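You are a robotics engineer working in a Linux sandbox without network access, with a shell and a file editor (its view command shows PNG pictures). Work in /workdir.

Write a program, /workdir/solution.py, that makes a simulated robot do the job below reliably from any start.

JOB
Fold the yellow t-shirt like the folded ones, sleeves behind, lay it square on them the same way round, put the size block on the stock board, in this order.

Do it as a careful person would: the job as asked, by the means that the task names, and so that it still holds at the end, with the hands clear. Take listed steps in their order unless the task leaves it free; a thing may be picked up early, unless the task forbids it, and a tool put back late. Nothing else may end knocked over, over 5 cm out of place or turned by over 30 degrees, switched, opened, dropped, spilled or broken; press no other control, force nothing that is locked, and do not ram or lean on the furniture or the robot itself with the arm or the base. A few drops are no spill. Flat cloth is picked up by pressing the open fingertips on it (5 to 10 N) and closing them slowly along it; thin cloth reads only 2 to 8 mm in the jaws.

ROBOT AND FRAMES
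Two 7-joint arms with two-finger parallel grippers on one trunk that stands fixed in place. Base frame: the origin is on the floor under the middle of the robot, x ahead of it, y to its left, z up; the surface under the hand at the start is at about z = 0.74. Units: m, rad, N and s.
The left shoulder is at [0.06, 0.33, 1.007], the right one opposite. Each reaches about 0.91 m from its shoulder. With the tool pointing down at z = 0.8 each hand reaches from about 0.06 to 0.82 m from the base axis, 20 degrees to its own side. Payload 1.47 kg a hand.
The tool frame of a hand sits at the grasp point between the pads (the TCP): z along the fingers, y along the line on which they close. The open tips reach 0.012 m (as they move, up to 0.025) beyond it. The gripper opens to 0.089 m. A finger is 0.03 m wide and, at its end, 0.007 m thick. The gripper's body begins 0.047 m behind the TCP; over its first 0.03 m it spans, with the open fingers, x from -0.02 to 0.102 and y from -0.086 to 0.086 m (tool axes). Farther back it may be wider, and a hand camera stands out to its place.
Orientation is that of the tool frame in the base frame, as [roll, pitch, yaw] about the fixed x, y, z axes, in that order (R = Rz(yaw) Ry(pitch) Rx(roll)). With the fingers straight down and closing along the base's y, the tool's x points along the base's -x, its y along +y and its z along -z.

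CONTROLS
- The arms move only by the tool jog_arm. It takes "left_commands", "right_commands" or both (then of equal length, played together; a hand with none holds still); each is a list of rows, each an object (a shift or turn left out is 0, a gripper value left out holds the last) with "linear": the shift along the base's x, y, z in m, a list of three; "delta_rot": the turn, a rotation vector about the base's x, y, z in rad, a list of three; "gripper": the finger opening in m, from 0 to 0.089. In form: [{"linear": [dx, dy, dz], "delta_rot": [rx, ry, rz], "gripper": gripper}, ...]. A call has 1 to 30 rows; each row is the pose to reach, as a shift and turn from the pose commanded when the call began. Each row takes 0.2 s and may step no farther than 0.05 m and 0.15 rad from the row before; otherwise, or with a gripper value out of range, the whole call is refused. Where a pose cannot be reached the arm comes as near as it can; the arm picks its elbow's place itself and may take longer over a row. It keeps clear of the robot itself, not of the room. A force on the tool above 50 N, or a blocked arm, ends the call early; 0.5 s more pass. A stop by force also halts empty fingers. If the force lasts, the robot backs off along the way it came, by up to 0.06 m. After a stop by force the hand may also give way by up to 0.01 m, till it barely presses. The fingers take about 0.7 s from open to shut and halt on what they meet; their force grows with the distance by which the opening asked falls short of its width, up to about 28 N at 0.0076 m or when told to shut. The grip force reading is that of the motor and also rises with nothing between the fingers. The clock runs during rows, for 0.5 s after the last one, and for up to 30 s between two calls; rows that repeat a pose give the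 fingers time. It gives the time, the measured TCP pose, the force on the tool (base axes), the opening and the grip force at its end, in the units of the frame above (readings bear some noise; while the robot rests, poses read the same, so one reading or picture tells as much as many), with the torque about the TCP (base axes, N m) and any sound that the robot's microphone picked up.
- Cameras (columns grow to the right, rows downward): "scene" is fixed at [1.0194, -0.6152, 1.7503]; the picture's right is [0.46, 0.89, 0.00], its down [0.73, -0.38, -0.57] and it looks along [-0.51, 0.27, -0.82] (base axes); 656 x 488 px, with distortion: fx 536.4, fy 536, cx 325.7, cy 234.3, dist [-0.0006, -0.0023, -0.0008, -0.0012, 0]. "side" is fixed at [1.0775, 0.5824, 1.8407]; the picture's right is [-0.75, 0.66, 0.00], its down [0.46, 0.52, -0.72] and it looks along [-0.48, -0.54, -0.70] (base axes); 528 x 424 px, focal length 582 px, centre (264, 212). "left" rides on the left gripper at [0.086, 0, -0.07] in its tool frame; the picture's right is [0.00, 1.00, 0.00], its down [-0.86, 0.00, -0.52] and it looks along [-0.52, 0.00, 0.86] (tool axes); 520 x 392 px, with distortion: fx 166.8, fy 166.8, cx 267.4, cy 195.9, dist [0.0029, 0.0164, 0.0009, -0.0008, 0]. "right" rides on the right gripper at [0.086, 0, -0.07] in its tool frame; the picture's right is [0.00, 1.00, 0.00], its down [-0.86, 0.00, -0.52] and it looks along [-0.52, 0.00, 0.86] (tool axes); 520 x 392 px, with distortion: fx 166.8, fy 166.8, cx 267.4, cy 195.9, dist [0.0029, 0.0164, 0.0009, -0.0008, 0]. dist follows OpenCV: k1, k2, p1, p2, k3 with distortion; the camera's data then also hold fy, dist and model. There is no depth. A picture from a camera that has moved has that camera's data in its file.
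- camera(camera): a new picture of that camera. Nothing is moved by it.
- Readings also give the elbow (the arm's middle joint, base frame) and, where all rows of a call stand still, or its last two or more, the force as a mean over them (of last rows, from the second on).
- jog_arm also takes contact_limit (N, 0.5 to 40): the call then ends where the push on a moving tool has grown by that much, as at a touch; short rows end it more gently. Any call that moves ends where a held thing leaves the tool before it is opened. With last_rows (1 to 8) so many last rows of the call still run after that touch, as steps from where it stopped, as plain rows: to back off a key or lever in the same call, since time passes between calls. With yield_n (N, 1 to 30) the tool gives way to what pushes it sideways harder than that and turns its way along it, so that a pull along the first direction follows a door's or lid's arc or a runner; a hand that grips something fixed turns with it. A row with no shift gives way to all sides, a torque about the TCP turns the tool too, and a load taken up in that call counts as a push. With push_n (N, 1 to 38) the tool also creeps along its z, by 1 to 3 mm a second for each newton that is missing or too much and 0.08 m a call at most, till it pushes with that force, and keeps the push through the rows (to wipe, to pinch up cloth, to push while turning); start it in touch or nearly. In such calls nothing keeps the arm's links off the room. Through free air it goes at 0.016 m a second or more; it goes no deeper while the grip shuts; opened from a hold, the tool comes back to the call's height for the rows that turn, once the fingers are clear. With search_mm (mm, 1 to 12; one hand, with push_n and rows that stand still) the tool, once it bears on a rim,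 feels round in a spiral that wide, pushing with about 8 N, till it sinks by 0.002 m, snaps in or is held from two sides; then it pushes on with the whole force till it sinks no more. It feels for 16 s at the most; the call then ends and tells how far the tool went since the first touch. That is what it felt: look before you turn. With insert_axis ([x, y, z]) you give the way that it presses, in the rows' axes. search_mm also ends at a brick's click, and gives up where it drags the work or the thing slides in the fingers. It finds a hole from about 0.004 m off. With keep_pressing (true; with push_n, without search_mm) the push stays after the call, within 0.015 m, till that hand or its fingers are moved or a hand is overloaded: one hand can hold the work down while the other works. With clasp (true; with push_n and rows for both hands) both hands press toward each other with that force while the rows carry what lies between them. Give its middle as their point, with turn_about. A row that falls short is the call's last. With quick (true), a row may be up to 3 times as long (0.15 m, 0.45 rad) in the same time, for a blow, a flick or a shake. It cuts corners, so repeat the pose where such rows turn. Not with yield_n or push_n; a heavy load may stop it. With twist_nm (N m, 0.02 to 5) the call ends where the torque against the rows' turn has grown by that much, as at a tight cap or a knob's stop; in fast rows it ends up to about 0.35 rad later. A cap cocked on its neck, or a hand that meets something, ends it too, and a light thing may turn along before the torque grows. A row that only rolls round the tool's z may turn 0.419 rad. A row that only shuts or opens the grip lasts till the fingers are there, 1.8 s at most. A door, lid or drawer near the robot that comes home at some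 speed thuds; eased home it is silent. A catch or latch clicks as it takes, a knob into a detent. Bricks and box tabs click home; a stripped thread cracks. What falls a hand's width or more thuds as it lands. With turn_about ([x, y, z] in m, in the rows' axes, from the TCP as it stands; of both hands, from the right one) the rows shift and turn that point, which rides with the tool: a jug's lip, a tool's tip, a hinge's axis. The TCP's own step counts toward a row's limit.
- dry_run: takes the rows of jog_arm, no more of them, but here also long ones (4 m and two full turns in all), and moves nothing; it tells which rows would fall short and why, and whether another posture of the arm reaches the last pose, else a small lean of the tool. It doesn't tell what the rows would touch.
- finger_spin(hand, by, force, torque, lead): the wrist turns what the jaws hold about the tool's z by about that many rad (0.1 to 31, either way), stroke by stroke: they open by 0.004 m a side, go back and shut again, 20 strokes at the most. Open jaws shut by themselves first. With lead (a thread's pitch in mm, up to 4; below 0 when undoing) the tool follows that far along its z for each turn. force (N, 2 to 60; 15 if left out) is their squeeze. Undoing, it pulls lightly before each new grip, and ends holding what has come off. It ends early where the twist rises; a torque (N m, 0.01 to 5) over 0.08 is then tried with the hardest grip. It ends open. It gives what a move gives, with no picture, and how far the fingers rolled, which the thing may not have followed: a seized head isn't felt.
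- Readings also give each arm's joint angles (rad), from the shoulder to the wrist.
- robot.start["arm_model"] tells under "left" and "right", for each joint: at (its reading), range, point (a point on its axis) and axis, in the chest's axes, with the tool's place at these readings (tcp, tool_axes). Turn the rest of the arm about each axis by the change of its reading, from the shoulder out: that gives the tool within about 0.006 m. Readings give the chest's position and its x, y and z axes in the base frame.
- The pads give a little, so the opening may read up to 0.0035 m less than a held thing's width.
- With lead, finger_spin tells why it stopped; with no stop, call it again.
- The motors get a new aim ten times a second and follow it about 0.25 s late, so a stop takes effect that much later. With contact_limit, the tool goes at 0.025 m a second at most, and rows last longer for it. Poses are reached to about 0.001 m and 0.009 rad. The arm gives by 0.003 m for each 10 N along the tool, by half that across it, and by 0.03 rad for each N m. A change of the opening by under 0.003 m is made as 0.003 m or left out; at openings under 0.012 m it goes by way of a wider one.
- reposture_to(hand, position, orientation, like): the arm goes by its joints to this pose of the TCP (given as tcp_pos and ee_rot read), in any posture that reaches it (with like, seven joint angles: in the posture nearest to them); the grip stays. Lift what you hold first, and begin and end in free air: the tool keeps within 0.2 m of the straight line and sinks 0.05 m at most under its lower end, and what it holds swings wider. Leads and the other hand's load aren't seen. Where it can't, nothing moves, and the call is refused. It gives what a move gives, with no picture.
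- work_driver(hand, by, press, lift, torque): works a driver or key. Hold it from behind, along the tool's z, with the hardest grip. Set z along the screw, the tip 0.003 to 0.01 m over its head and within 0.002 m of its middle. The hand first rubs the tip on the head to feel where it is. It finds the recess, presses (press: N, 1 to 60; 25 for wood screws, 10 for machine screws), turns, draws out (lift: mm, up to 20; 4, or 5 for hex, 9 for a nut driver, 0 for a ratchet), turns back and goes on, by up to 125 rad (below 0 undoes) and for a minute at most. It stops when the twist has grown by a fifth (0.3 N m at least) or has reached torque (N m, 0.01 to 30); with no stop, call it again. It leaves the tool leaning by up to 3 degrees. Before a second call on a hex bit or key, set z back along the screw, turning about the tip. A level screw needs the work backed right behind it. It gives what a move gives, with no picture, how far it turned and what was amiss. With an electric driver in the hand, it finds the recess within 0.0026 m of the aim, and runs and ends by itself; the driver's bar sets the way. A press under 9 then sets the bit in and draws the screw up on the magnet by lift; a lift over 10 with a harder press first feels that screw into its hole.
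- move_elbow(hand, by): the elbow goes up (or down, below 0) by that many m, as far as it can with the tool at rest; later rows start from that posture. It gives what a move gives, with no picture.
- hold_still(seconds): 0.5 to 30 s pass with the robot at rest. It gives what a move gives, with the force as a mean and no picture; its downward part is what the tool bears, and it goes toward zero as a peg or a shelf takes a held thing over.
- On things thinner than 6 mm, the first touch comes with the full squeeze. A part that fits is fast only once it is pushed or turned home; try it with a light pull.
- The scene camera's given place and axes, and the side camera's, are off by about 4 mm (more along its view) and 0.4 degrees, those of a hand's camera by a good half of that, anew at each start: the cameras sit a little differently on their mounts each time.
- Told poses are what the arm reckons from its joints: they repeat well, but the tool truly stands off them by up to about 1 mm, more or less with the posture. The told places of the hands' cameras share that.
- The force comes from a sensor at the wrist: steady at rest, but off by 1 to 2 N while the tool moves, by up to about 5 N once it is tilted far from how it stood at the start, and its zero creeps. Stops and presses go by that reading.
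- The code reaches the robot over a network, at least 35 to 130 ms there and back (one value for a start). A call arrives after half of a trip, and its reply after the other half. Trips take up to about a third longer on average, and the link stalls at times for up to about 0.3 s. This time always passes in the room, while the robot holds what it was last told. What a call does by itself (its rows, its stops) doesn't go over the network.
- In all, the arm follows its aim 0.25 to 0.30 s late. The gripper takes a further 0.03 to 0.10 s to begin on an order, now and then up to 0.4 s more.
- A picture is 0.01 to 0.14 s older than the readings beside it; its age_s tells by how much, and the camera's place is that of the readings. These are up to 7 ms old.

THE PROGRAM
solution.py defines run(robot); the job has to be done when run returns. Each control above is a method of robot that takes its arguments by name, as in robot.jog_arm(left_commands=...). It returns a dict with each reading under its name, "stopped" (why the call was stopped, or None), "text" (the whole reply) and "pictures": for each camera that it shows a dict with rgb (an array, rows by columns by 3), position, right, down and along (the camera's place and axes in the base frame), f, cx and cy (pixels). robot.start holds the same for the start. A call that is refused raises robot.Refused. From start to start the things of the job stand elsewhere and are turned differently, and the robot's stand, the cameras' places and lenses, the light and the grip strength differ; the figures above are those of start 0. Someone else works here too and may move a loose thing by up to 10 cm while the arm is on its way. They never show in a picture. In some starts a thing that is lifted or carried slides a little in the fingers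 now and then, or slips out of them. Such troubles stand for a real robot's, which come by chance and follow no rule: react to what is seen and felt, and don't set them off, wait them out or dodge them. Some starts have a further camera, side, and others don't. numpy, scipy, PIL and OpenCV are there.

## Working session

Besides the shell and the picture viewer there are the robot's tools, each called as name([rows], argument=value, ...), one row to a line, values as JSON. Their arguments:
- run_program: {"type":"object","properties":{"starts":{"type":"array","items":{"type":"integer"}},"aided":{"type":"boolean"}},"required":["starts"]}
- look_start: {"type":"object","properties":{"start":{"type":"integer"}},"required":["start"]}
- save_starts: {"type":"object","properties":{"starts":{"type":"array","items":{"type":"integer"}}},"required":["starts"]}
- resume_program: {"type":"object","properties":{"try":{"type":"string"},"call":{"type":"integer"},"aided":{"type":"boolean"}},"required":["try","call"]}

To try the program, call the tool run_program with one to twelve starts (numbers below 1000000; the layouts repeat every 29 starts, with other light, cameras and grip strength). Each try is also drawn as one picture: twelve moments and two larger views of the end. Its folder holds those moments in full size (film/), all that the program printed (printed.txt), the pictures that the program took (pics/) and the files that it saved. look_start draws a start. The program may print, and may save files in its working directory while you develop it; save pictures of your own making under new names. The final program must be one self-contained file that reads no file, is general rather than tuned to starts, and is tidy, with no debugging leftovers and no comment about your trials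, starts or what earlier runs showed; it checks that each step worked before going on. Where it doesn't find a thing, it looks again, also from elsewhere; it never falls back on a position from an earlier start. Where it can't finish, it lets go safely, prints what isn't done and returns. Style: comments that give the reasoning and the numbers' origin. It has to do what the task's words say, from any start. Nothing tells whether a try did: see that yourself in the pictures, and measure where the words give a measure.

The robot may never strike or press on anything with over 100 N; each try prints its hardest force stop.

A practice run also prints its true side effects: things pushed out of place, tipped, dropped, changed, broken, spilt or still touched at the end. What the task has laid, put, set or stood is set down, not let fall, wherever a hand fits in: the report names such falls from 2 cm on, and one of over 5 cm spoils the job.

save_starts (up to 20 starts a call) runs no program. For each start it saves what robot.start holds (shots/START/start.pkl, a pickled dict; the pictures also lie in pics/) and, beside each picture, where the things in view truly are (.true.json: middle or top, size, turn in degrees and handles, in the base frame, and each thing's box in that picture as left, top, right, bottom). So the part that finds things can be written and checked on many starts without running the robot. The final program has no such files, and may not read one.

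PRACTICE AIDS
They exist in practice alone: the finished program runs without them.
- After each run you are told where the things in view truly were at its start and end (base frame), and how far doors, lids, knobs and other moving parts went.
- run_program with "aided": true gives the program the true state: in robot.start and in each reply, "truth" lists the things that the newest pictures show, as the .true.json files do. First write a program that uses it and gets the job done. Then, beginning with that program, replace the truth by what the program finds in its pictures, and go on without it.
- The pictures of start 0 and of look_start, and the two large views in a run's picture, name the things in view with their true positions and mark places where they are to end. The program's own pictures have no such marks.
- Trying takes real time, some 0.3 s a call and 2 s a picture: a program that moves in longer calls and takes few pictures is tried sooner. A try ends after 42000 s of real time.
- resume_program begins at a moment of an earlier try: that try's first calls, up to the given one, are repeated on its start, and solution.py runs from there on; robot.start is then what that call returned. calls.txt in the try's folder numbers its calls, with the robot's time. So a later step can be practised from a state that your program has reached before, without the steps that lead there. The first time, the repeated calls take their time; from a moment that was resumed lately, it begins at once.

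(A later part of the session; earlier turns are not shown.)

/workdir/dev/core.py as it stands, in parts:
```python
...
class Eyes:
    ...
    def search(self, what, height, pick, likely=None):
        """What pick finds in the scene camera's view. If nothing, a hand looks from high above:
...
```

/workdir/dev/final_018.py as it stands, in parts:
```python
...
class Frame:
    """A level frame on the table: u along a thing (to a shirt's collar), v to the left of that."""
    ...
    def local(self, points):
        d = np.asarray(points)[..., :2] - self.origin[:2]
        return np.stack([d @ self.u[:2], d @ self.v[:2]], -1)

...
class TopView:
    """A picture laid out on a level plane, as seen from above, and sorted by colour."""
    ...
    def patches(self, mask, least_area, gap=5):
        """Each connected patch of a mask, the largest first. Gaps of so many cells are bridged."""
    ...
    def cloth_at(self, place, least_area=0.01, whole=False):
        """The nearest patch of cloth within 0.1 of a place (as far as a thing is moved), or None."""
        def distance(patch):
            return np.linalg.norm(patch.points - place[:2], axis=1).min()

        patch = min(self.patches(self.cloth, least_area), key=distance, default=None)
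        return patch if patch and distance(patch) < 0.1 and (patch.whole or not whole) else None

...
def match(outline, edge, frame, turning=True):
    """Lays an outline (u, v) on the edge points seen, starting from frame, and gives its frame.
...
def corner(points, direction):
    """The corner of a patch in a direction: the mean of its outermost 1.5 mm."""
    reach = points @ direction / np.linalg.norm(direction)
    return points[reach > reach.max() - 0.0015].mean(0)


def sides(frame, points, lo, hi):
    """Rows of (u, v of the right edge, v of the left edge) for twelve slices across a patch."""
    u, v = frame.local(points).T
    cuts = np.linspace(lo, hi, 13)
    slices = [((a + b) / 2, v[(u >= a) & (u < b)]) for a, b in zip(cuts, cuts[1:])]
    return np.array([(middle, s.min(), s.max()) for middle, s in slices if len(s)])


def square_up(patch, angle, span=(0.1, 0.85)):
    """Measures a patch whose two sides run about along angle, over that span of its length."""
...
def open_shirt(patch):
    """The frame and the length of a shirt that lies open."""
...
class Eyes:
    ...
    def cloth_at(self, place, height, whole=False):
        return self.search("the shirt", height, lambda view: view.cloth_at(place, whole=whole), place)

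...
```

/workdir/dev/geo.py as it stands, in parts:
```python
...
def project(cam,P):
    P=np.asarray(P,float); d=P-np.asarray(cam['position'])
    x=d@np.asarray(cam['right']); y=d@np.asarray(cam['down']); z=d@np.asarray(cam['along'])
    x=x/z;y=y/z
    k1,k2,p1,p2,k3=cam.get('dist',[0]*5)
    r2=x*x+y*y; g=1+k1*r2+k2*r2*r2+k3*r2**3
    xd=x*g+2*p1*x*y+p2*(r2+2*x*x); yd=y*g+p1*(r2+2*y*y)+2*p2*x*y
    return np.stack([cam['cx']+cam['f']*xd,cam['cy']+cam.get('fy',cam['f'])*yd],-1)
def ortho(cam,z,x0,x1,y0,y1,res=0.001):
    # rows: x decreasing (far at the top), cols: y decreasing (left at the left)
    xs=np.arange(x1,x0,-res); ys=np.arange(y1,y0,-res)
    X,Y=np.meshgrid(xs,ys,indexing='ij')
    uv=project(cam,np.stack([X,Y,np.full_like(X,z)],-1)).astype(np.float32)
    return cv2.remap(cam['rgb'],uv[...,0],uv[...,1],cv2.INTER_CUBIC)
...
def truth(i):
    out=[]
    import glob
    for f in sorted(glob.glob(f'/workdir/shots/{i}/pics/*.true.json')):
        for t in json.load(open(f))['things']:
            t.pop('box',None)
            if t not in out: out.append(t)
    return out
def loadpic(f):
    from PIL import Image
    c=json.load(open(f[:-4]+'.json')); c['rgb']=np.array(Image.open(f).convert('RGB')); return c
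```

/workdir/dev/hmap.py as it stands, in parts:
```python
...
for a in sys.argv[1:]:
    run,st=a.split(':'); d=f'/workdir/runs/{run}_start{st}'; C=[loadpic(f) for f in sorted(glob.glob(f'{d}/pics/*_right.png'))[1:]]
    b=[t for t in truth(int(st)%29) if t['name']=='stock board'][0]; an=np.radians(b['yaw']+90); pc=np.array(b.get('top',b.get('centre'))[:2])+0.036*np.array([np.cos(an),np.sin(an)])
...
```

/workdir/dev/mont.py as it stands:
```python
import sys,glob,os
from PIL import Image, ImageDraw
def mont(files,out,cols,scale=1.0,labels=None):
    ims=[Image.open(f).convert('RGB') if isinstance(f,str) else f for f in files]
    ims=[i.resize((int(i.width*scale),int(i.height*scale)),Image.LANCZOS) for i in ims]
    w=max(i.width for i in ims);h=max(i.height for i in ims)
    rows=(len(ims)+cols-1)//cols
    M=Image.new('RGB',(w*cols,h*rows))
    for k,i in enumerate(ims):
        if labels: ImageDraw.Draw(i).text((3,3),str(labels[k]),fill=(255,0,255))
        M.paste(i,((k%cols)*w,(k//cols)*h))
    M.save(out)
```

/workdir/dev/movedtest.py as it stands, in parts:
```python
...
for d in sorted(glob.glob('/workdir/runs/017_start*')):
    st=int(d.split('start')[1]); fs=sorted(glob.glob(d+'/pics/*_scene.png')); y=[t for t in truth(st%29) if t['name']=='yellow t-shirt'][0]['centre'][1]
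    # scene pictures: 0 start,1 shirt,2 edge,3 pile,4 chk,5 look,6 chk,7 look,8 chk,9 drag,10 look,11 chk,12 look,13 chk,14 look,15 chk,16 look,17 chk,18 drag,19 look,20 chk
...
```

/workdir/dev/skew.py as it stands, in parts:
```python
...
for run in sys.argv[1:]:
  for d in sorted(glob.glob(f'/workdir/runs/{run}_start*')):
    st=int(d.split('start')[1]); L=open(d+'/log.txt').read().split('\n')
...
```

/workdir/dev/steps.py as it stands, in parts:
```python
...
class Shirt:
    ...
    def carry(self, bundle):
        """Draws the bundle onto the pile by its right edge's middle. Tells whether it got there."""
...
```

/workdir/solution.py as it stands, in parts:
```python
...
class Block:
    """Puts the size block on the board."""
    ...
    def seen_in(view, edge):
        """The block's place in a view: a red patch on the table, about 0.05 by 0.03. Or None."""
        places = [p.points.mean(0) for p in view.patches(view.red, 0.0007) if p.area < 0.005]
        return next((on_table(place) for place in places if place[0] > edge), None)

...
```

View /workdir/dev/m3.png

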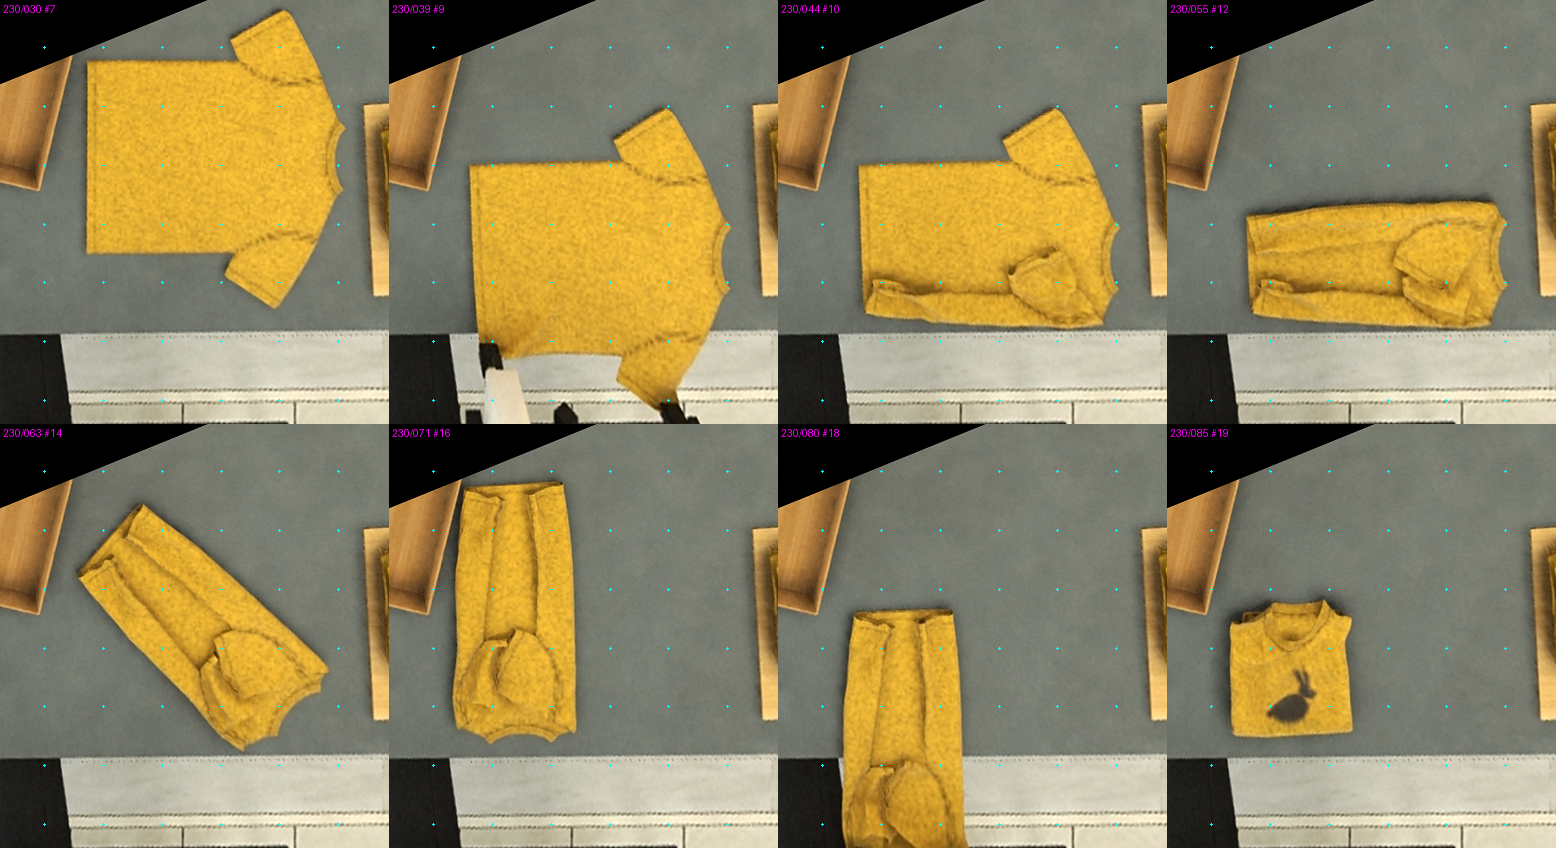

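View /workdir/dev/m2.png

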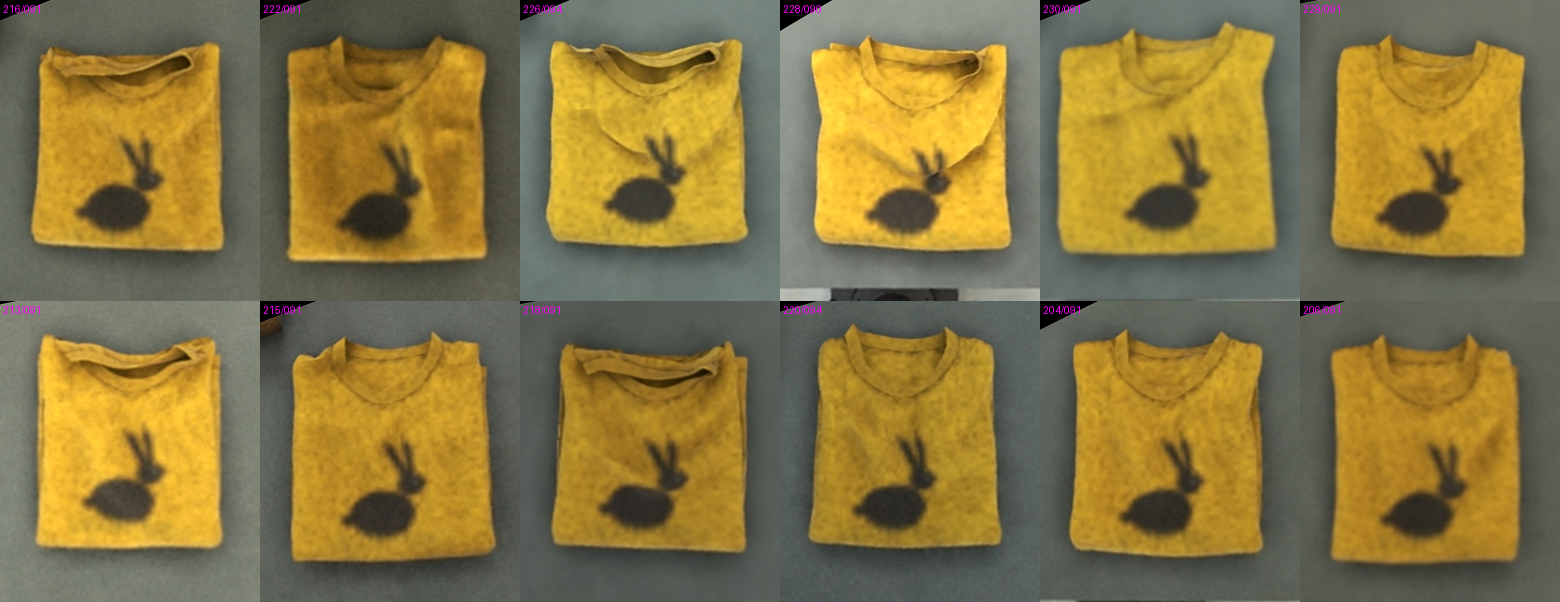

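```bash
cd /workdir && cat > dev/widths.py <<'E'
"""widths.py RUN...: re-measures pile, creases, strip and bundle from the saved pictures (runs >= 017)."""
import sys,glob,importlib.util; sys.path.insert(0,'/workdir/dev')
from geo import *
sp=importlib.util.spec_from_file_location('sol','/workdir/dev/final_018.py'); m=importlib.util.module_from_spec(sp); sp.loader.exec_module(m)
V=lambda f,h:m.TopView(loadpic(f),h,(0.62,-0.25),(0.42,0.72),0.002)
print('            pile | hem sleeve | near: hem mid sh | far: hem mid sh | strip hem mid sh | bundle | cam')
for run in sys.argv[1:]:
  for d in sorted(glob.glob(f'/workdir/runs/{run}_start*')):
    st=int(d.split('start')[1]); fs=sorted(glob.glob(d+'/pics/*_scene.png')); rs=sorted(glob.glob(d+'/pics/*_right.png'))
    c=loadpic(rs[1]); p=np.array(c['position']); pile=m.square_up(m.TopView(c,0.035,p,0.25).cloth_at(p),0,(0.1,0.75))
    v=V(fs[1],.003); P=v.patches(v.cloth,0.09)[0]; F,L=m.open_shirt(P); O=F.local(P.outline); y=F.origin[1]
    both=np.c_[O[:,0],abs(O[:,1])]; sl,hem=m.corner(both,(.15,1)),m.corner(both,(-1,1))
    g=m.Frame((0.5,y-0.035),270); P=V(fs[10],.004).cloth_at(g.origin); g=m.Frame((P.points[:,0].max()-sl[1],y-0.035),270)
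    for _ in range(2): g=m.match(O,P.edge[g.local(P.edge)[:,1]>0],g)
    near=-m.sides(g,P.points,-0.45*L,0.35*L)[:,1]
    P=V(fs[12],.006).cloth_at(g.origin); S=m.sides(g,P.points,-0.45*L,0.35*L); W=S[:,2]-S[:,1]
    c=loadpic(rs[6]); p=np.array(c['position']); B=m.square_up(m.TopView(c,0.012,p,0.25).cloth_at(p),0)
    t=lambda a:'%3d %3d %3d'%tuple(1000*a.reshape(3,4).mean(1))
    print(run,st,'%2d  %3d | %3d %3d |'%(st%29,1000*np.median(pile.widths),1000*hem[1],1000*sl[1]),t(near),'|',t(W-near),'|',t(W),'| %3d |'%(1000*np.median(B.widths)),np.round(loadpic(fs[0])['position'],2))
E
python3 dev/widths.py 017 018; grep -hE "hover|near crease" runs/017_start{145,146,156,169}/log.txt | cut -c1-150
```

```text
            pile | hem sleeve | near: hem mid sh | far: hem mid sh | strip hem mid sh | bundle | cam
017 145  0  182 | 161 260 |  97 101 102 |  90  93  95 | 187 194 198 | 182 | [ 1.53 -0.49  1.83]
017 146  1  183 | 161 254 |  97 105 104 |  88  91  92 | 186 196 197 | 191 | [1.14 0.31 1.52]
017 147  2  183 | 163 258 | 107 107 103 |  80  87  91 | 188 195 195 | 192 | [1.05 0.21 1.67]
017 149  4  182 | 162 253 | 110 113 110 |  80  88  91 | 191 201 201 | 194 | [ 1.31 -0.19  1.56]
017 152  7  182 | 160 259 | 100 104 106 |  82  86  84 | 183 190 190 | 186 | [ 1.19 -0.78  1.44]
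017 153  8  183 | 160 258 | 104 107 106 |  84  85  88 | 189 193 194 | 188 | [1.29 0.16 1.42]
017 154  9  180 | 164 259 | 101 102 101 |  80  83  85 | 181 185 186 | 184 | [0.9  0.26 1.67]
017 156 11  179 | 163 257 | 113 110 110 |  75  80  84 | 188 191 194 | 175 | [ 1.69 -0.23  1.61]
017 163 18  181 | 163 259 |  91  96  98 |  88  89  90 | 180 186 189 | 181 | [ 0.83 -1.02  1.55]
017 165 20  180 | 162 257 | 100 100 100 |  88  92  95 | 189 192 195 | 184 | [ 1.19 -0.01  1.63]
017 167 22  184 | 162 259 |  98 103 102 |  90  93  96 | 188 196 198 | 187 | [ 1.31 -0.4   1.52]
017 169 24  182 | 161 258 | 104 105 104 |  82  87  90 | 186 193 194 | 183 | [ 1.31 -0.18  1.54]
018 204  1  183 | 162 258 | 100 104 101 |  81  87  89 | 181 191 190 | 187 | [ 0.84 -0.98  1.6 ]
018 206  3  181 | 162 257 |  98 102 103 |  83  84  86 | 181 187 189 | 182 | [ 1.1  -0.89  1.44]
018 213 10  181 | 163 261 | 101 102 102 |  88  85  85 | 190 187 188 | 180 | [ 1.28 -0.21  1.55]
018 215 12  181 | 162 256 | 106 104 100 |  90  94  97 | 197 199 197 | 198 | [0.9  0.45 1.53]
018 216 13  179 | 164 258 |  95  97  96 |  89  94  94 | 184 191 191 | 181 | [1.01 0.34 1.55]
018 218 15  181 | 160 256 |  99  98  98 |  92  93  91 | 191 191 190 | 187 | [ 1.18 -0.01  1.6 ]
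018 220 17  178 | 162 255 |  97 102 103 |  91  90  92 | 188 192 195 | 179 | [ 1.27 -0.69  1.48]
018 222 19  183 | 162 255 |  98 105 102 |  90  93  96 | 189 198 198 | 190 | [ 1.15 -0.38  1.7 ]
018 226 23  181 | 161 253 | 105 112 113 |  80  84  88 | 185 197 202 | 193 | [ 1.34 -0.04  1.44]
018 228 25  181 | 163 257 | 101 105 107 |  82  85  88 | 183 191 195 | 188 | [1.03 0.38 1.59]
018 229 26  178 | 161 254 |  91  97  99 |  93  94  93 | 184 191 192 | 187 | [ 1.11 -0.43  1.74]
018 230 27  186 | 161 255 | 100 110 115 |  85  91  94 | 185 202 209 | 210 | [1.22 0.08 1.58]
[28 46s] hover left [9.058,-9.112] [8.971,-1.409]
[29 46s] hover right [11.035,-6.947] [11.407,-7.23]
[38 60s] near crease [0.089,0.105] [0.094,0.096,0.1,0.1,0.1,0.101,0.101,0.103,0.103,0.103,0.103,0.102]
[40 63s] hover left [0.496,2.186] [1.023,3.611]
[41 63s] hover right [-0.097,0.023] [0.426,-0.462]
[31 49s] hover left [-7.946,-2.928] [-8.383,1.593]
[32 49s] hover right [-7.705,-4.918] [-9.516,-7.993]
[41 62s] near crease [0.089,0.105] [0.095,0.095,0.098,0.102,0.103,0.105,0.104,0.106,0.105,0.105,0.104,0.104]
[43 66s] hover left [2.635,3.26] [3.067,4.066]
[44 66s] hover right [4.957,-4.257] [5.207,-4.319]
[28 41s] hover left [7.85,-5.439] [8.664,2.495]
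[29 41s] hover right [15.202,0.84] [18.233,-2.001]
[38 56s] near crease [0.087,0.103] [0.111,0.112,0.115,0.115,0.113,0.111,0.109,0.11,0.11,0.112,0.113,0.108]
[40 59s] hover left [-1.542,0.894] [-1.939,3.144]
[41 59s] hover right [-0.001,2.621] [0.28,1.018]
[28 44s] hover left [-3.525,2.408] [-5.932,9.651]
[29 44s] hover right [-1.018,4.018] [-2.499,4.969]
[38 57s] near crease [0.089,0.105] [0.105,0.103,0.104,0.104,0.105,0.105,0.106,0.107,0.106,0.104,0.105,0.104]
[40 60s] hover left [1.028,-1.265] [0.82,1.773]
[41 60s] hover right [3.255,-0.577] [3.498,-1.653]
```

```bash
cd /workdir && cat > dev/carryfit.py <<'E'
import sys,re,glob,ast; sys.path.insert(0,'/workdir/dev')
import numpy as np
from geo import truth
def quad(t,c,a):
    U=np.array([np.cos(a),np.sin(a)]); W=np.array([-U[1],U[0]]); loc=lambda P:np.stack([(np.array(P)[...,:2]-c)@U,(np.array(P)[...,:2]-c)@W],-1)
    C=loc(t['corners']); pick=lambda su,sv: C[np.argmax(C@(su,sv))]
    FL,NL,NR,FR=pick(1,1),pick(-1,1),pick(-1,-1),pick(1,-1)
    ang=lambda v,r:(np.degrees(np.arctan2(v[1],v[0]))-r+180)%360-180
    return np.array([ang(FL-NL,0),ang(FR-NR,0),ang(NL-NR,90),ang(FL-FR,90)]),1000*np.array([FL,NL,NR,FR]),1000*loc(t['centre']),1000*loc(t['neck'])
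R=[]
for run in sys.argv[1:]:
  for d in sorted(glob.glob(f'/workdir/runs/{run}_start*')):
    st=int(d.split('start')[1]); L=open(d+'/log.txt').read().split('\n'); last=lambda k:[l for l in L if k in l][-1]
    F=lambda l:[float(x) for x in re.search(r'F\(([^)]*)\)',l).group(1).split(',')]
    T=lambda l:ast.literal_eval(l[l.index('{'):])
    p,b=F(last('] pile F')),F(last('BUNDLE')); blen=float(last('BUNDLE').split(') ')[1].split()[0]); bw=np.median(ast.literal_eval(last('BUNDLE').split()[-1]))
    aim=p[2]-(2 if run>='017' else 0)
    A0,C0,c0,n0=quad(T(last('TRUTH bundle')),np.array(b[:2]),np.radians(b[2])); A1,C1,c1,n1=quad(T(last('TRUTH end')),np.array(p[:2]),np.radians(aim))
    row=[A1[:2].mean(),A1[2:].mean(),A0[:2].mean(),A0[2:].mean(),aim-b[2],1000*blen,1000*bw,*c0,*c1,n0[1],n1[1],1000*(p[0]-b[0]),1000*(b[1]-p[1])]; R.append(row)
    print(run,'%3d'%st,' '.join('%6.1f'%x for x in row))
R=np.array(R); N='sides1 ends1 sides0 ends0 turn len wid c0u c0v c1u c1v n0v n1v dx dy'.split()
print('       ',' '.join('%6s'%n for n in N)); print('mean   ',' '.join('%6.1f'%x for x in R.mean(0))); print('sd     ',' '.join('%6.1f'%x for x in R.std(0)))
K=np.corrcoef(R.T)
for k in(0,1,9,10,12): print('%-7s'%N[k],' '.join('%6.2f'%x for x in K[k]))
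np.save('/tmp/carry.npy',R)
E
python3 dev/carryfit.py 012 016 017
```

```text
012  30    0.9    3.4   -0.2    1.3   13.4  218.0  184.0   -9.0   -1.0   -7.0    0.7   -2.2    2.4  103.0  533.0
012  39    1.6    4.8    0.3    0.9    9.5  205.0  178.0   -3.1    2.9   -2.3    5.4    5.0   10.5   21.0  544.0
012  51    3.2    3.4   -0.7   -1.7   -3.0  217.0  183.0   -7.0   -4.0  -10.8   -3.6   -7.2    6.9   78.0  498.0
012  52   -0.9    1.8    0.5    1.6    1.6  213.0  193.0   -6.0   -1.0   -4.0    1.1    2.1    5.3   82.0  522.0
012  61    0.4    2.7   -1.1   -1.4   -2.2  216.0  190.5   -7.3   -4.5   -7.0    1.2  -20.8   -7.6   87.0  516.0
012  64   -1.1    1.0   -0.8   -0.4   15.8  223.0  180.0   -6.0   -2.1   -5.6   -1.6    0.2    1.1  103.0  522.0
012  65    2.3    2.9   -1.2   -1.3    1.4  219.0  185.0   -9.0   -5.0  -10.1   -4.7  -12.5   -1.9   83.0  495.0
012  67    4.9    3.7    0.2   -0.1    0.0  201.0  184.0    1.1   -3.0   -1.8   -4.1   -1.9    5.6   94.0  511.0
012  70   -4.2   -0.0   -1.4   -0.4    2.5  217.0  187.5  -10.9   -5.2   -8.0   -1.8   -5.2   -3.4  115.0  516.0
012  71    1.4    2.4    0.6   -0.0   -1.8  228.0  190.0   -8.0   -0.6   -7.2   -6.8    4.2    0.4   75.0  504.0
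012  78   -0.6    1.5    0.9    1.0   -3.6  217.0  189.0   -6.0   -0.5   -5.1    0.3   10.2    8.5   78.0  501.0
012  84   -1.7   -1.2   -0.4   -0.5    3.2  227.0  188.5   -7.9   -2.3   -2.0    0.0    6.3   -0.7   84.0  488.0
016  34    1.0    2.8   -1.2    0.9    6.6  217.0  186.0   -5.0   -1.9   -3.0    0.4   -7.4    1.7  113.0  528.0
016  39    2.6    4.4   -1.0   -1.5    8.9  221.0  183.5  -11.0    0.8   -9.8    2.3   -2.9    0.9   12.0  547.0
016  43    2.3    2.6   -0.9   -0.1    3.2  205.0  186.5   -2.0   -1.0   -4.0    0.2    1.1    8.4   86.0  498.0
016  44   -0.2    1.0    1.0    1.3    7.4  228.0  186.0  -13.0    1.7  -11.9    1.3   -2.7   -5.9   16.0  509.0
016  45    1.9    2.7    1.1    0.6   14.4  221.0  191.0  -12.1   -3.7   -9.1   -2.6   -3.7    1.0   73.0  562.0
016  46    1.5    3.0   -0.5   -0.7    1.0  208.0  184.0   -2.0   -3.0   -1.0    2.0   -1.5    4.4   92.0  501.0
016  50   -1.3   -0.3   -0.9   -3.0   -1.2  225.0  191.5   -9.1   -1.6   -9.0    2.2   -0.2    0.9  105.0  502.0
016  57    1.8    2.6   -0.4    1.3   11.5  224.0  185.0   -7.0   -0.9   -9.6    3.1   -4.3    6.1   81.0  544.0
016  61    0.9    4.1   -0.6    0.2    0.3  220.0  187.5   -9.0    0.2   -9.0    2.2   -1.8    0.7   86.0  499.0
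016  64    0.7    2.1   -0.9    0.9   14.5  218.0  180.5   -6.0   -3.0   -6.3   -0.4   -2.2    2.1  106.0  519.0
016  70   -0.8    1.1   -1.7    0.4    1.9  222.0  187.0  -13.0   -6.1  -12.1   -4.7   -2.3    4.5  112.0  505.0
016  84    2.0    3.4   -0.5    0.8    1.2  222.0  188.5   -8.0   -2.0   -8.0    0.2   -4.3   -1.4   86.0  497.0
017 145    1.7    3.3   -0.7   -0.9   -7.1  226.0  182.0  -11.0   -2.0   -8.9   -1.1   -5.2    4.5   74.0  535.0
017 146   -1.5   -1.4   -0.0   -0.3   11.4  220.0  191.0  -13.1   -4.9  -11.2   -4.8   -5.0   -4.3  108.0  550.0
017 147    0.5    3.8    0.8    2.5   -3.1  227.0  193.0  -15.0   -0.4  -12.1    3.8   -0.9    6.4   98.0  520.0
017 149   -1.9    0.1   -1.1   -0.5   -8.0  230.0  194.0  -11.2   -4.7   -9.7   -3.1   -5.3   -1.7   76.0  553.0
017 152    4.0    7.5    1.2    2.5    0.5  213.0  186.0   -5.0   -1.1   -7.0   -1.1   -3.7    4.0   88.0  483.0
017 153   -0.3    0.9   -0.2    2.3   -2.7  229.0  189.0  -13.1   -3.5  -11.0   -0.1   -5.5   -0.8   78.0  514.0
017 154    3.6    4.6   -0.7    0.6   -4.9  229.0  184.0  -12.0    0.1  -14.0   -1.1   -2.7    3.0   53.0  531.0
017 156    3.7    7.2   -0.1    2.8   -0.1  219.0  175.5   -6.0   -1.1   -7.9   -2.2    0.7    8.7   75.0  509.0
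017 163   -1.6    1.9   -0.7   -1.1   -2.8  216.0  182.0   -7.0   -5.0   -7.1    2.6  -12.7   -0.8   89.0  541.0
017 165    0.3    2.6   -0.0    1.9   -9.1  221.0  183.5  -10.0   -2.1   -8.9   -1.5    5.0    5.8   83.0  518.0
017 167    1.6    2.4   -0.9   -0.4   -5.2  218.0  187.0   -8.0   -6.0   -8.3   -7.8  -11.8   -1.9   85.0  516.0
017 169    3.0    4.7   -1.4   -1.0    4.3  206.0  184.0   -4.0   -1.2   -6.8    6.2    3.5   15.3   79.0  543.0
        sides1  ends1 sides0  ends0   turn    len    wid    c0u    c0v    c1u    c1v    n0v    n1v     dx     dy
mean       0.9    2.6   -0.4    0.2    2.2  219.1  186.1   -8.1   -2.2   -7.7   -0.5   -2.7    2.5   82.1  518.7
sd         1.9    1.9    0.8    1.3    6.6    7.2    4.2    3.6    2.1    3.2    3.1    5.8    4.7   23.8   19.7
sides1    1.00   0.82   0.16   0.15  -0.02  -0.36  -0.42   0.41   0.31   0.05  -0.03  -0.02   0.46  -0.31  -0.10
ends1     0.82   1.00   0.20   0.35  -0.08  -0.36  -0.50   0.34   0.42   0.05   0.20   0.01   0.51  -0.30  -0.06
c1u       0.05   0.05   0.06  -0.06   0.18  -0.66  -0.19   0.83   0.14   1.00   0.21   0.30   0.27   0.14  -0.18
c1v      -0.03   0.20   0.05   0.07   0.20  -0.21  -0.12   0.16   0.58   0.21   1.00   0.21   0.35  -0.26   0.19
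n1v       0.46   0.51   0.11   0.24  -0.03  -0.48  -0.39   0.46   0.40   0.27   0.35   0.60   1.00  -0.07   0.03
```

```bash
cd /workdir && python3 - <<'E'
import re,glob,ast,numpy as np
R=[]
for run in('012','013','016','017'):
  for d in sorted(glob.glob(f'runs/{run}_start*')):
    L=open(d+'/log.txt').read().split('\n'); g=lambda k:[l for l in L if k in l]
    if not g('BUNDLE') or (run=='013' and d.endswith('43')): continue
    near=np.array(ast.literal_eval(g('near crease')[0].split()[-1])); pw=float(g('] pile F')[0].split()[-1]); bw=np.array(ast.literal_eval(g('BUNDLE')[0].split()[-1]))
    sw=np.array(ast.literal_eval(g('] folded F')[0].split()[-1]))
    R.append(1000*np.array([pw,near[:4].mean(),near[4:8].mean(),near[-4:].mean(),sw[:4].mean(),sw[4:8].mean(),sw[-4:].mean(),bw[:4].mean(),bw[-4:].mean(),np.median(bw)]))
R=np.array(R); print(len(R)); N='pile nh nm ns sh sm ss b_fold b_collar b'.split()
print(dict(zip(N,R.mean(0).round(1).tolist()))); print(dict(zip(N,R.std(0).round(1).tolist())))
for k in range(4,10):
    X=np.c_[np.ones(len(R)),R[:,[0,1,3]]-R[:,[0,1,3]].mean(0)]; c,res,*_=np.linalg.lstsq(X,R[:,k],rcond=None); se=np.sqrt(np.diag(np.linalg.inv(X.T@X))*res[0]/(len(R)-4))
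    print('%-9s'%N[k],'const,pile,near hem,near shoulder',c.round(2),'+-',se.round(2),'resid',np.sqrt(res[0]/len(R)).round(1))
print(np.corrcoef(R.T)[-1].round(2))
E
```

```text
46
{'pile': 181.5, 'nh': 99.9, 'nm': 102.9, 'ns': 103.4, 'sh': 187.2, 'sm': 192.3, 'ss': 193.7, 'b_fold': 188.7, 'b_collar': 184.3, 'b': 185.8}
{'pile': 1.5, 'nh': 6.0, 'nm': 4.9, 'ns': 4.6, 'sh': 3.3, 'sm': 3.1, 'ss': 3.3, 'b_fold': 4.9, 'b_collar': 4.5, 'b': 4.4}
sh        const,pile,near hem,near shoulder [ 1.872e+02  7.000e-02  3.700e-01 -1.100e-01] +- [0.41 0.29 0.11 0.15] resid 2.6
sm        const,pile,near hem,near shoulder [1.9229e+02 6.9000e-01 5.0000e-02 2.0000e-01] +- [0.4  0.28 0.11 0.15] resid 2.6
ss        const,pile,near hem,near shoulder [ 1.9371e+02  7.2000e-01 -1.6000e-01  4.2000e-01] +- [0.42 0.3  0.11 0.15] resid 2.7
b_fold    const,pile,near hem,near shoulder [ 1.8867e+02  1.8200e+00 -2.3000e-01  1.0000e-01] +- [0.62 0.44 0.17 0.23] resid 4.0
b_collar  const,pile,near hem,near shoulder [ 1.8427e+02  1.8200e+00 -1.6000e-01 -3.0000e-02] +- [0.55 0.39 0.15 0.2 ] resid 3.6
b         const,pile,near hem,near shoulder [ 1.8578e+02  1.8100e+00 -1.2000e-01  2.0000e-02] +- [0.54 0.38 0.15 0.2 ] resid 3.5
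[ 0.58 -0.06  0.04  0.04  0.14  0.47  0.45  0.92  0.94  1.  ]
```

```bash
cd /workdir && python3 - <<'E'
import sys,glob; sys.path.insert(0,'dev')
from mont import mont
from geo import *
from PIL import Image
ims=[];labs=[]
for st in(215,206,230):
    fs=sorted(glob.glob(f'runs/018_start{st}/pics/*_right.png')); c0=loadpic(fs[1]); x,y=c0['position'][:2]
    for k,z in((1,0.78),(7,0.80)):
        ims.append(Image.fromarray(ortho(loadpic(fs[k]),z,x-0.15,x+0.15,y-0.13,y+0.13,0.001))); labs.append(f'{st} '+('before' if k==1 else 'after'))
mont(ims,'dev/m3.png',6,labels=labs)
ims=[];labs=[]
for st in(216,222,226,228,230,229,213,215,218,220,204,206):
    d=f'runs/018_start{st}'; im=Image.open(sorted(glob.glob(d+'/film/*'))[0]) if 0 else None
print(sorted(glob.glob('runs/018_start216/film/*')))
E
cat dev/endv.py
```

```text
['runs/018_start216/film/00_0s.png', 'runs/018_start216/film/01_13s.png', 'runs/018_start216/film/02_26s.png', 'runs/018_start216/film/03_40s.png', 'runs/018_start216/film/04_48s.png', 'runs/018_start216/film/05_64s.png', 'runs/018_start216/film/06_76s.png', 'runs/018_start216/film/07_91s.png', 'runs/018_start216/film/08_101s.png', 'runs/018_start216/film/09_121s.png', 'runs/018_start216/film/10_150s.png', 'runs/018_start216/film/11_182s.png']
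"""endv.py RUN cam start...: crop round the pile from the last picture of a fixed camera -> dev/m2.png"""
import sys,glob,os; sys.path.insert(0,'/workdir/dev')
from mont import mont
from geo import *
from PIL import Image
run,cam=sys.argv[1:3]; ims=[];labs=[]
for st in sys.argv[3:]:
    fs=sorted(glob.glob(f'/workdir/runs/{run}_start{st}/pics/*_{cam}.png'))
    if not fs: continue
    c=loadpic(fs[int(os.environ.get('K',-1))]); b=[t for t in truth(int(st)%29) if t['name']=='stock board'][0]; p=np.r_[b.get('top',b.get('centre'))[:2],0.78]+(0.02,0,0)
    d=p-np.array(c['position']); z=d@c['along']; x=c['cx']+c['f']*(d@c['right'])/z; y=c['cy']+c['f']*(d@c['down'])/z; r=0.2*c['f']/z
    ims.append(Image.fromarray(c['rgb']).crop((int(x-r),int(y-r*.85),int(x+r),int(y+r*.85))).resize((400,340),Image.LANCZOS)); labs.append(st)
mont(ims,'/workdir/dev/m2.png',4,labels=labs)
```

View /workdir/dev/m3.png

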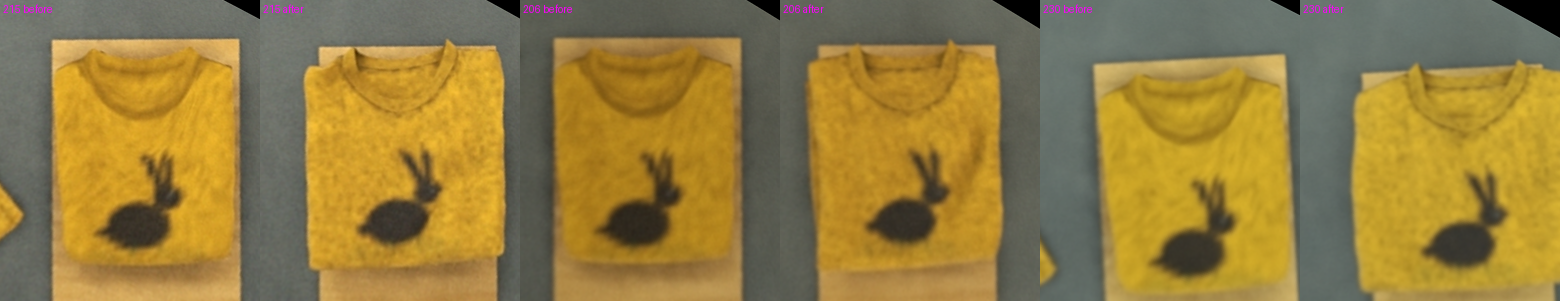

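```bash
cd /workdir && python3 - <<'E'
import sys,glob,importlib.util; sys.path.insert(0,'dev')
from mont import mont
from geo import *
from PIL import Image
sp=importlib.util.spec_from_file_location('sol','/workdir/solution.py'); m=importlib.util.module_from_spec(sp); sp.loader.exec_module(m)
for st in(226,213,204):
    fs=sorted(glob.glob(f'runs/018_start{st}/pics/*.png')); k=[i for i,f in enumerate(fs) if 'scene' in f][21]
    for f in fs[k:]:
        c=loadpic(f); p=np.array(c['position'])
        v=m.TopView(c,0.011,(0.62,-0.25),(0.42,0.72),0.002) if 'scene' in f else m.TopView(c,0.02,p,0.25,0.002)
        b=m.Block.seen_in(v,0.28); print(st,f[-13:],p.round(2),None if b is None else b[:2].round(3))
ims=[];labs=[]
for st in(216,222,226,228,230,229,213,215,218,220,204,206):
    c=loadpic(f'runs/018_start{st}/pics/000_scene.png'); im=Image.open(sorted(glob.glob(f'runs/018_start{st}/film/11*'))[0]).convert('RGB'); s=im.width/c['rgb'].shape[1]
    b=[t for t in truth(st%29) if t['name']=='stock board'][0]; p=np.r_[b.get('top',b.get('centre'))[:2],0.77]
    d=p-np.array(c['position']); z=d@c['along']; x=s*(c['cx']+c['f']*(d@c['right'])/z); y=s*(c['cy']+c['f']*(d@c['down'])/z); r=s*0.21*c['f']/z
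    ims.append(im.crop((int(x-r),int(y-r*.85),int(x+r),int(y+r*.85))).resize((400,340),Image.LANCZOS)); labs.append(str(st))
mont(ims,'dev/m2.png',4,labels=labs)
E
tail -42 runs/018_start213/calls.txt | tr '\n' ';' | cut -c1-1500
```

```text
226 114_scene.png [ 1.34 -0.04  1.44] [0.497 0.136]
226 116_right.png [0.48 0.13 0.98] [0.487 0.134]
226 118_right.png [0.46 0.18 0.93] [0.432 0.209]
226 121_scene.png [ 1.34 -0.04  1.44] [0.444 0.211]
226 123_right.png [0.43 0.2  0.98] [0.433 0.21 ]
226 125_right.png [0.41 0.25 0.93] [0.431 0.21 ]
226 134_right.png [ 0.45 -0.68  1.02] [ 0.454 -0.686]
213 111_scene.png [ 1.28 -0.21  1.55] [0.426 0.027]
213 113_right.png [0.44 0.02 0.98] [0.446 0.015]
213 115_right.png [0.44 0.06 0.93] [0.443 0.017]
213 124_right.png [ 0.41 -0.83  1.02] [ 0.393 -0.67 ]
213 125_scene.png [ 1.28 -0.21  1.55] None
213 128_right.png [ 0.61 -0.28  1.29] None
213 131_right.png [ 0.4  -0.66  0.98] [ 0.393 -0.665]
213 134_right.png [ 0.42 -0.71  0.92] [ 0.391 -0.666]
213 143_scene.png [ 1.28 -0.21  1.55] [ 0.456 -0.606]
213 145_right.png [ 0.47 -0.62  0.98] [ 0.463 -0.623]
213 147_right.png [ 0.49 -0.67  0.92] [ 0.461 -0.624]
213 156_right.png [ 0.41 -0.83  1.02] [ 0.406 -0.835]
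204 112_scene.png [ 0.84 -0.98  1.6 ] [0.548 0.158]
204 114_right.png [0.55 0.15 0.98] [0.558 0.147]
204 116_right.png [0.53 0.19 0.92] [0.554 0.149]
204 127_right.png [ 0.51 -0.68  1.02] None
204 129_scene.png [ 0.84 -0.98  1.6 ] [ 0.479 -0.356]
204 131_right.png [ 0.48 -0.37  0.98] [ 0.489 -0.365]
204 133_right.png [ 0.52 -0.33  0.93] [ 0.489 -0.36 ]
204 142_right.png [ 0.51 -0.68  1.02] [ 0.509 -0.688]
97 170.4 s jog_arm;98 170.6 s camera;99 172.8 s jog_arm;100 172.9 s camera;101 173.9 s jog_arm;102 176.0 s jog_arm;103 177.6 s jog_arm;104 182.1 s jog_arm;105 183.8 s jog_arm;106 186.0 s jog_arm;107 186.1 s camera;108 186.3 s camera;109 188.0 s jog_arm;110 191.1 s jog_arm;111 191.2 s camera;112 193.5 s jog_arm;113 195.8 s jog_arm;114 196.0 s camera;115 198.0 s jog_arm;116 198.1 s camera;117 199.0 s jog_arm;118 201.0 s jog_arm;119 202.6 s jog_arm;120 203.6 s jog_arm;121 205.5 s jog_arm;122 207.1 s reposture_to;123 208.7 s jog_arm;124 208.8 s camera;125 210.6 s jog_arm;126 210.7 s camera;127 212.8 s jog_arm;128 212.9 s camera;129 213.9 s jog_arm;130 215.9 s jog_arm;131 217.5 s jog_arm;132 222.1 s jog_arm;133 224.1 s jog_arm;134 225.8 s jog_arm;135 228.2 s jog_arm;136 228.3 s camera;137 230.0 s jog_arm;138 232.2 s jog_arm;
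```

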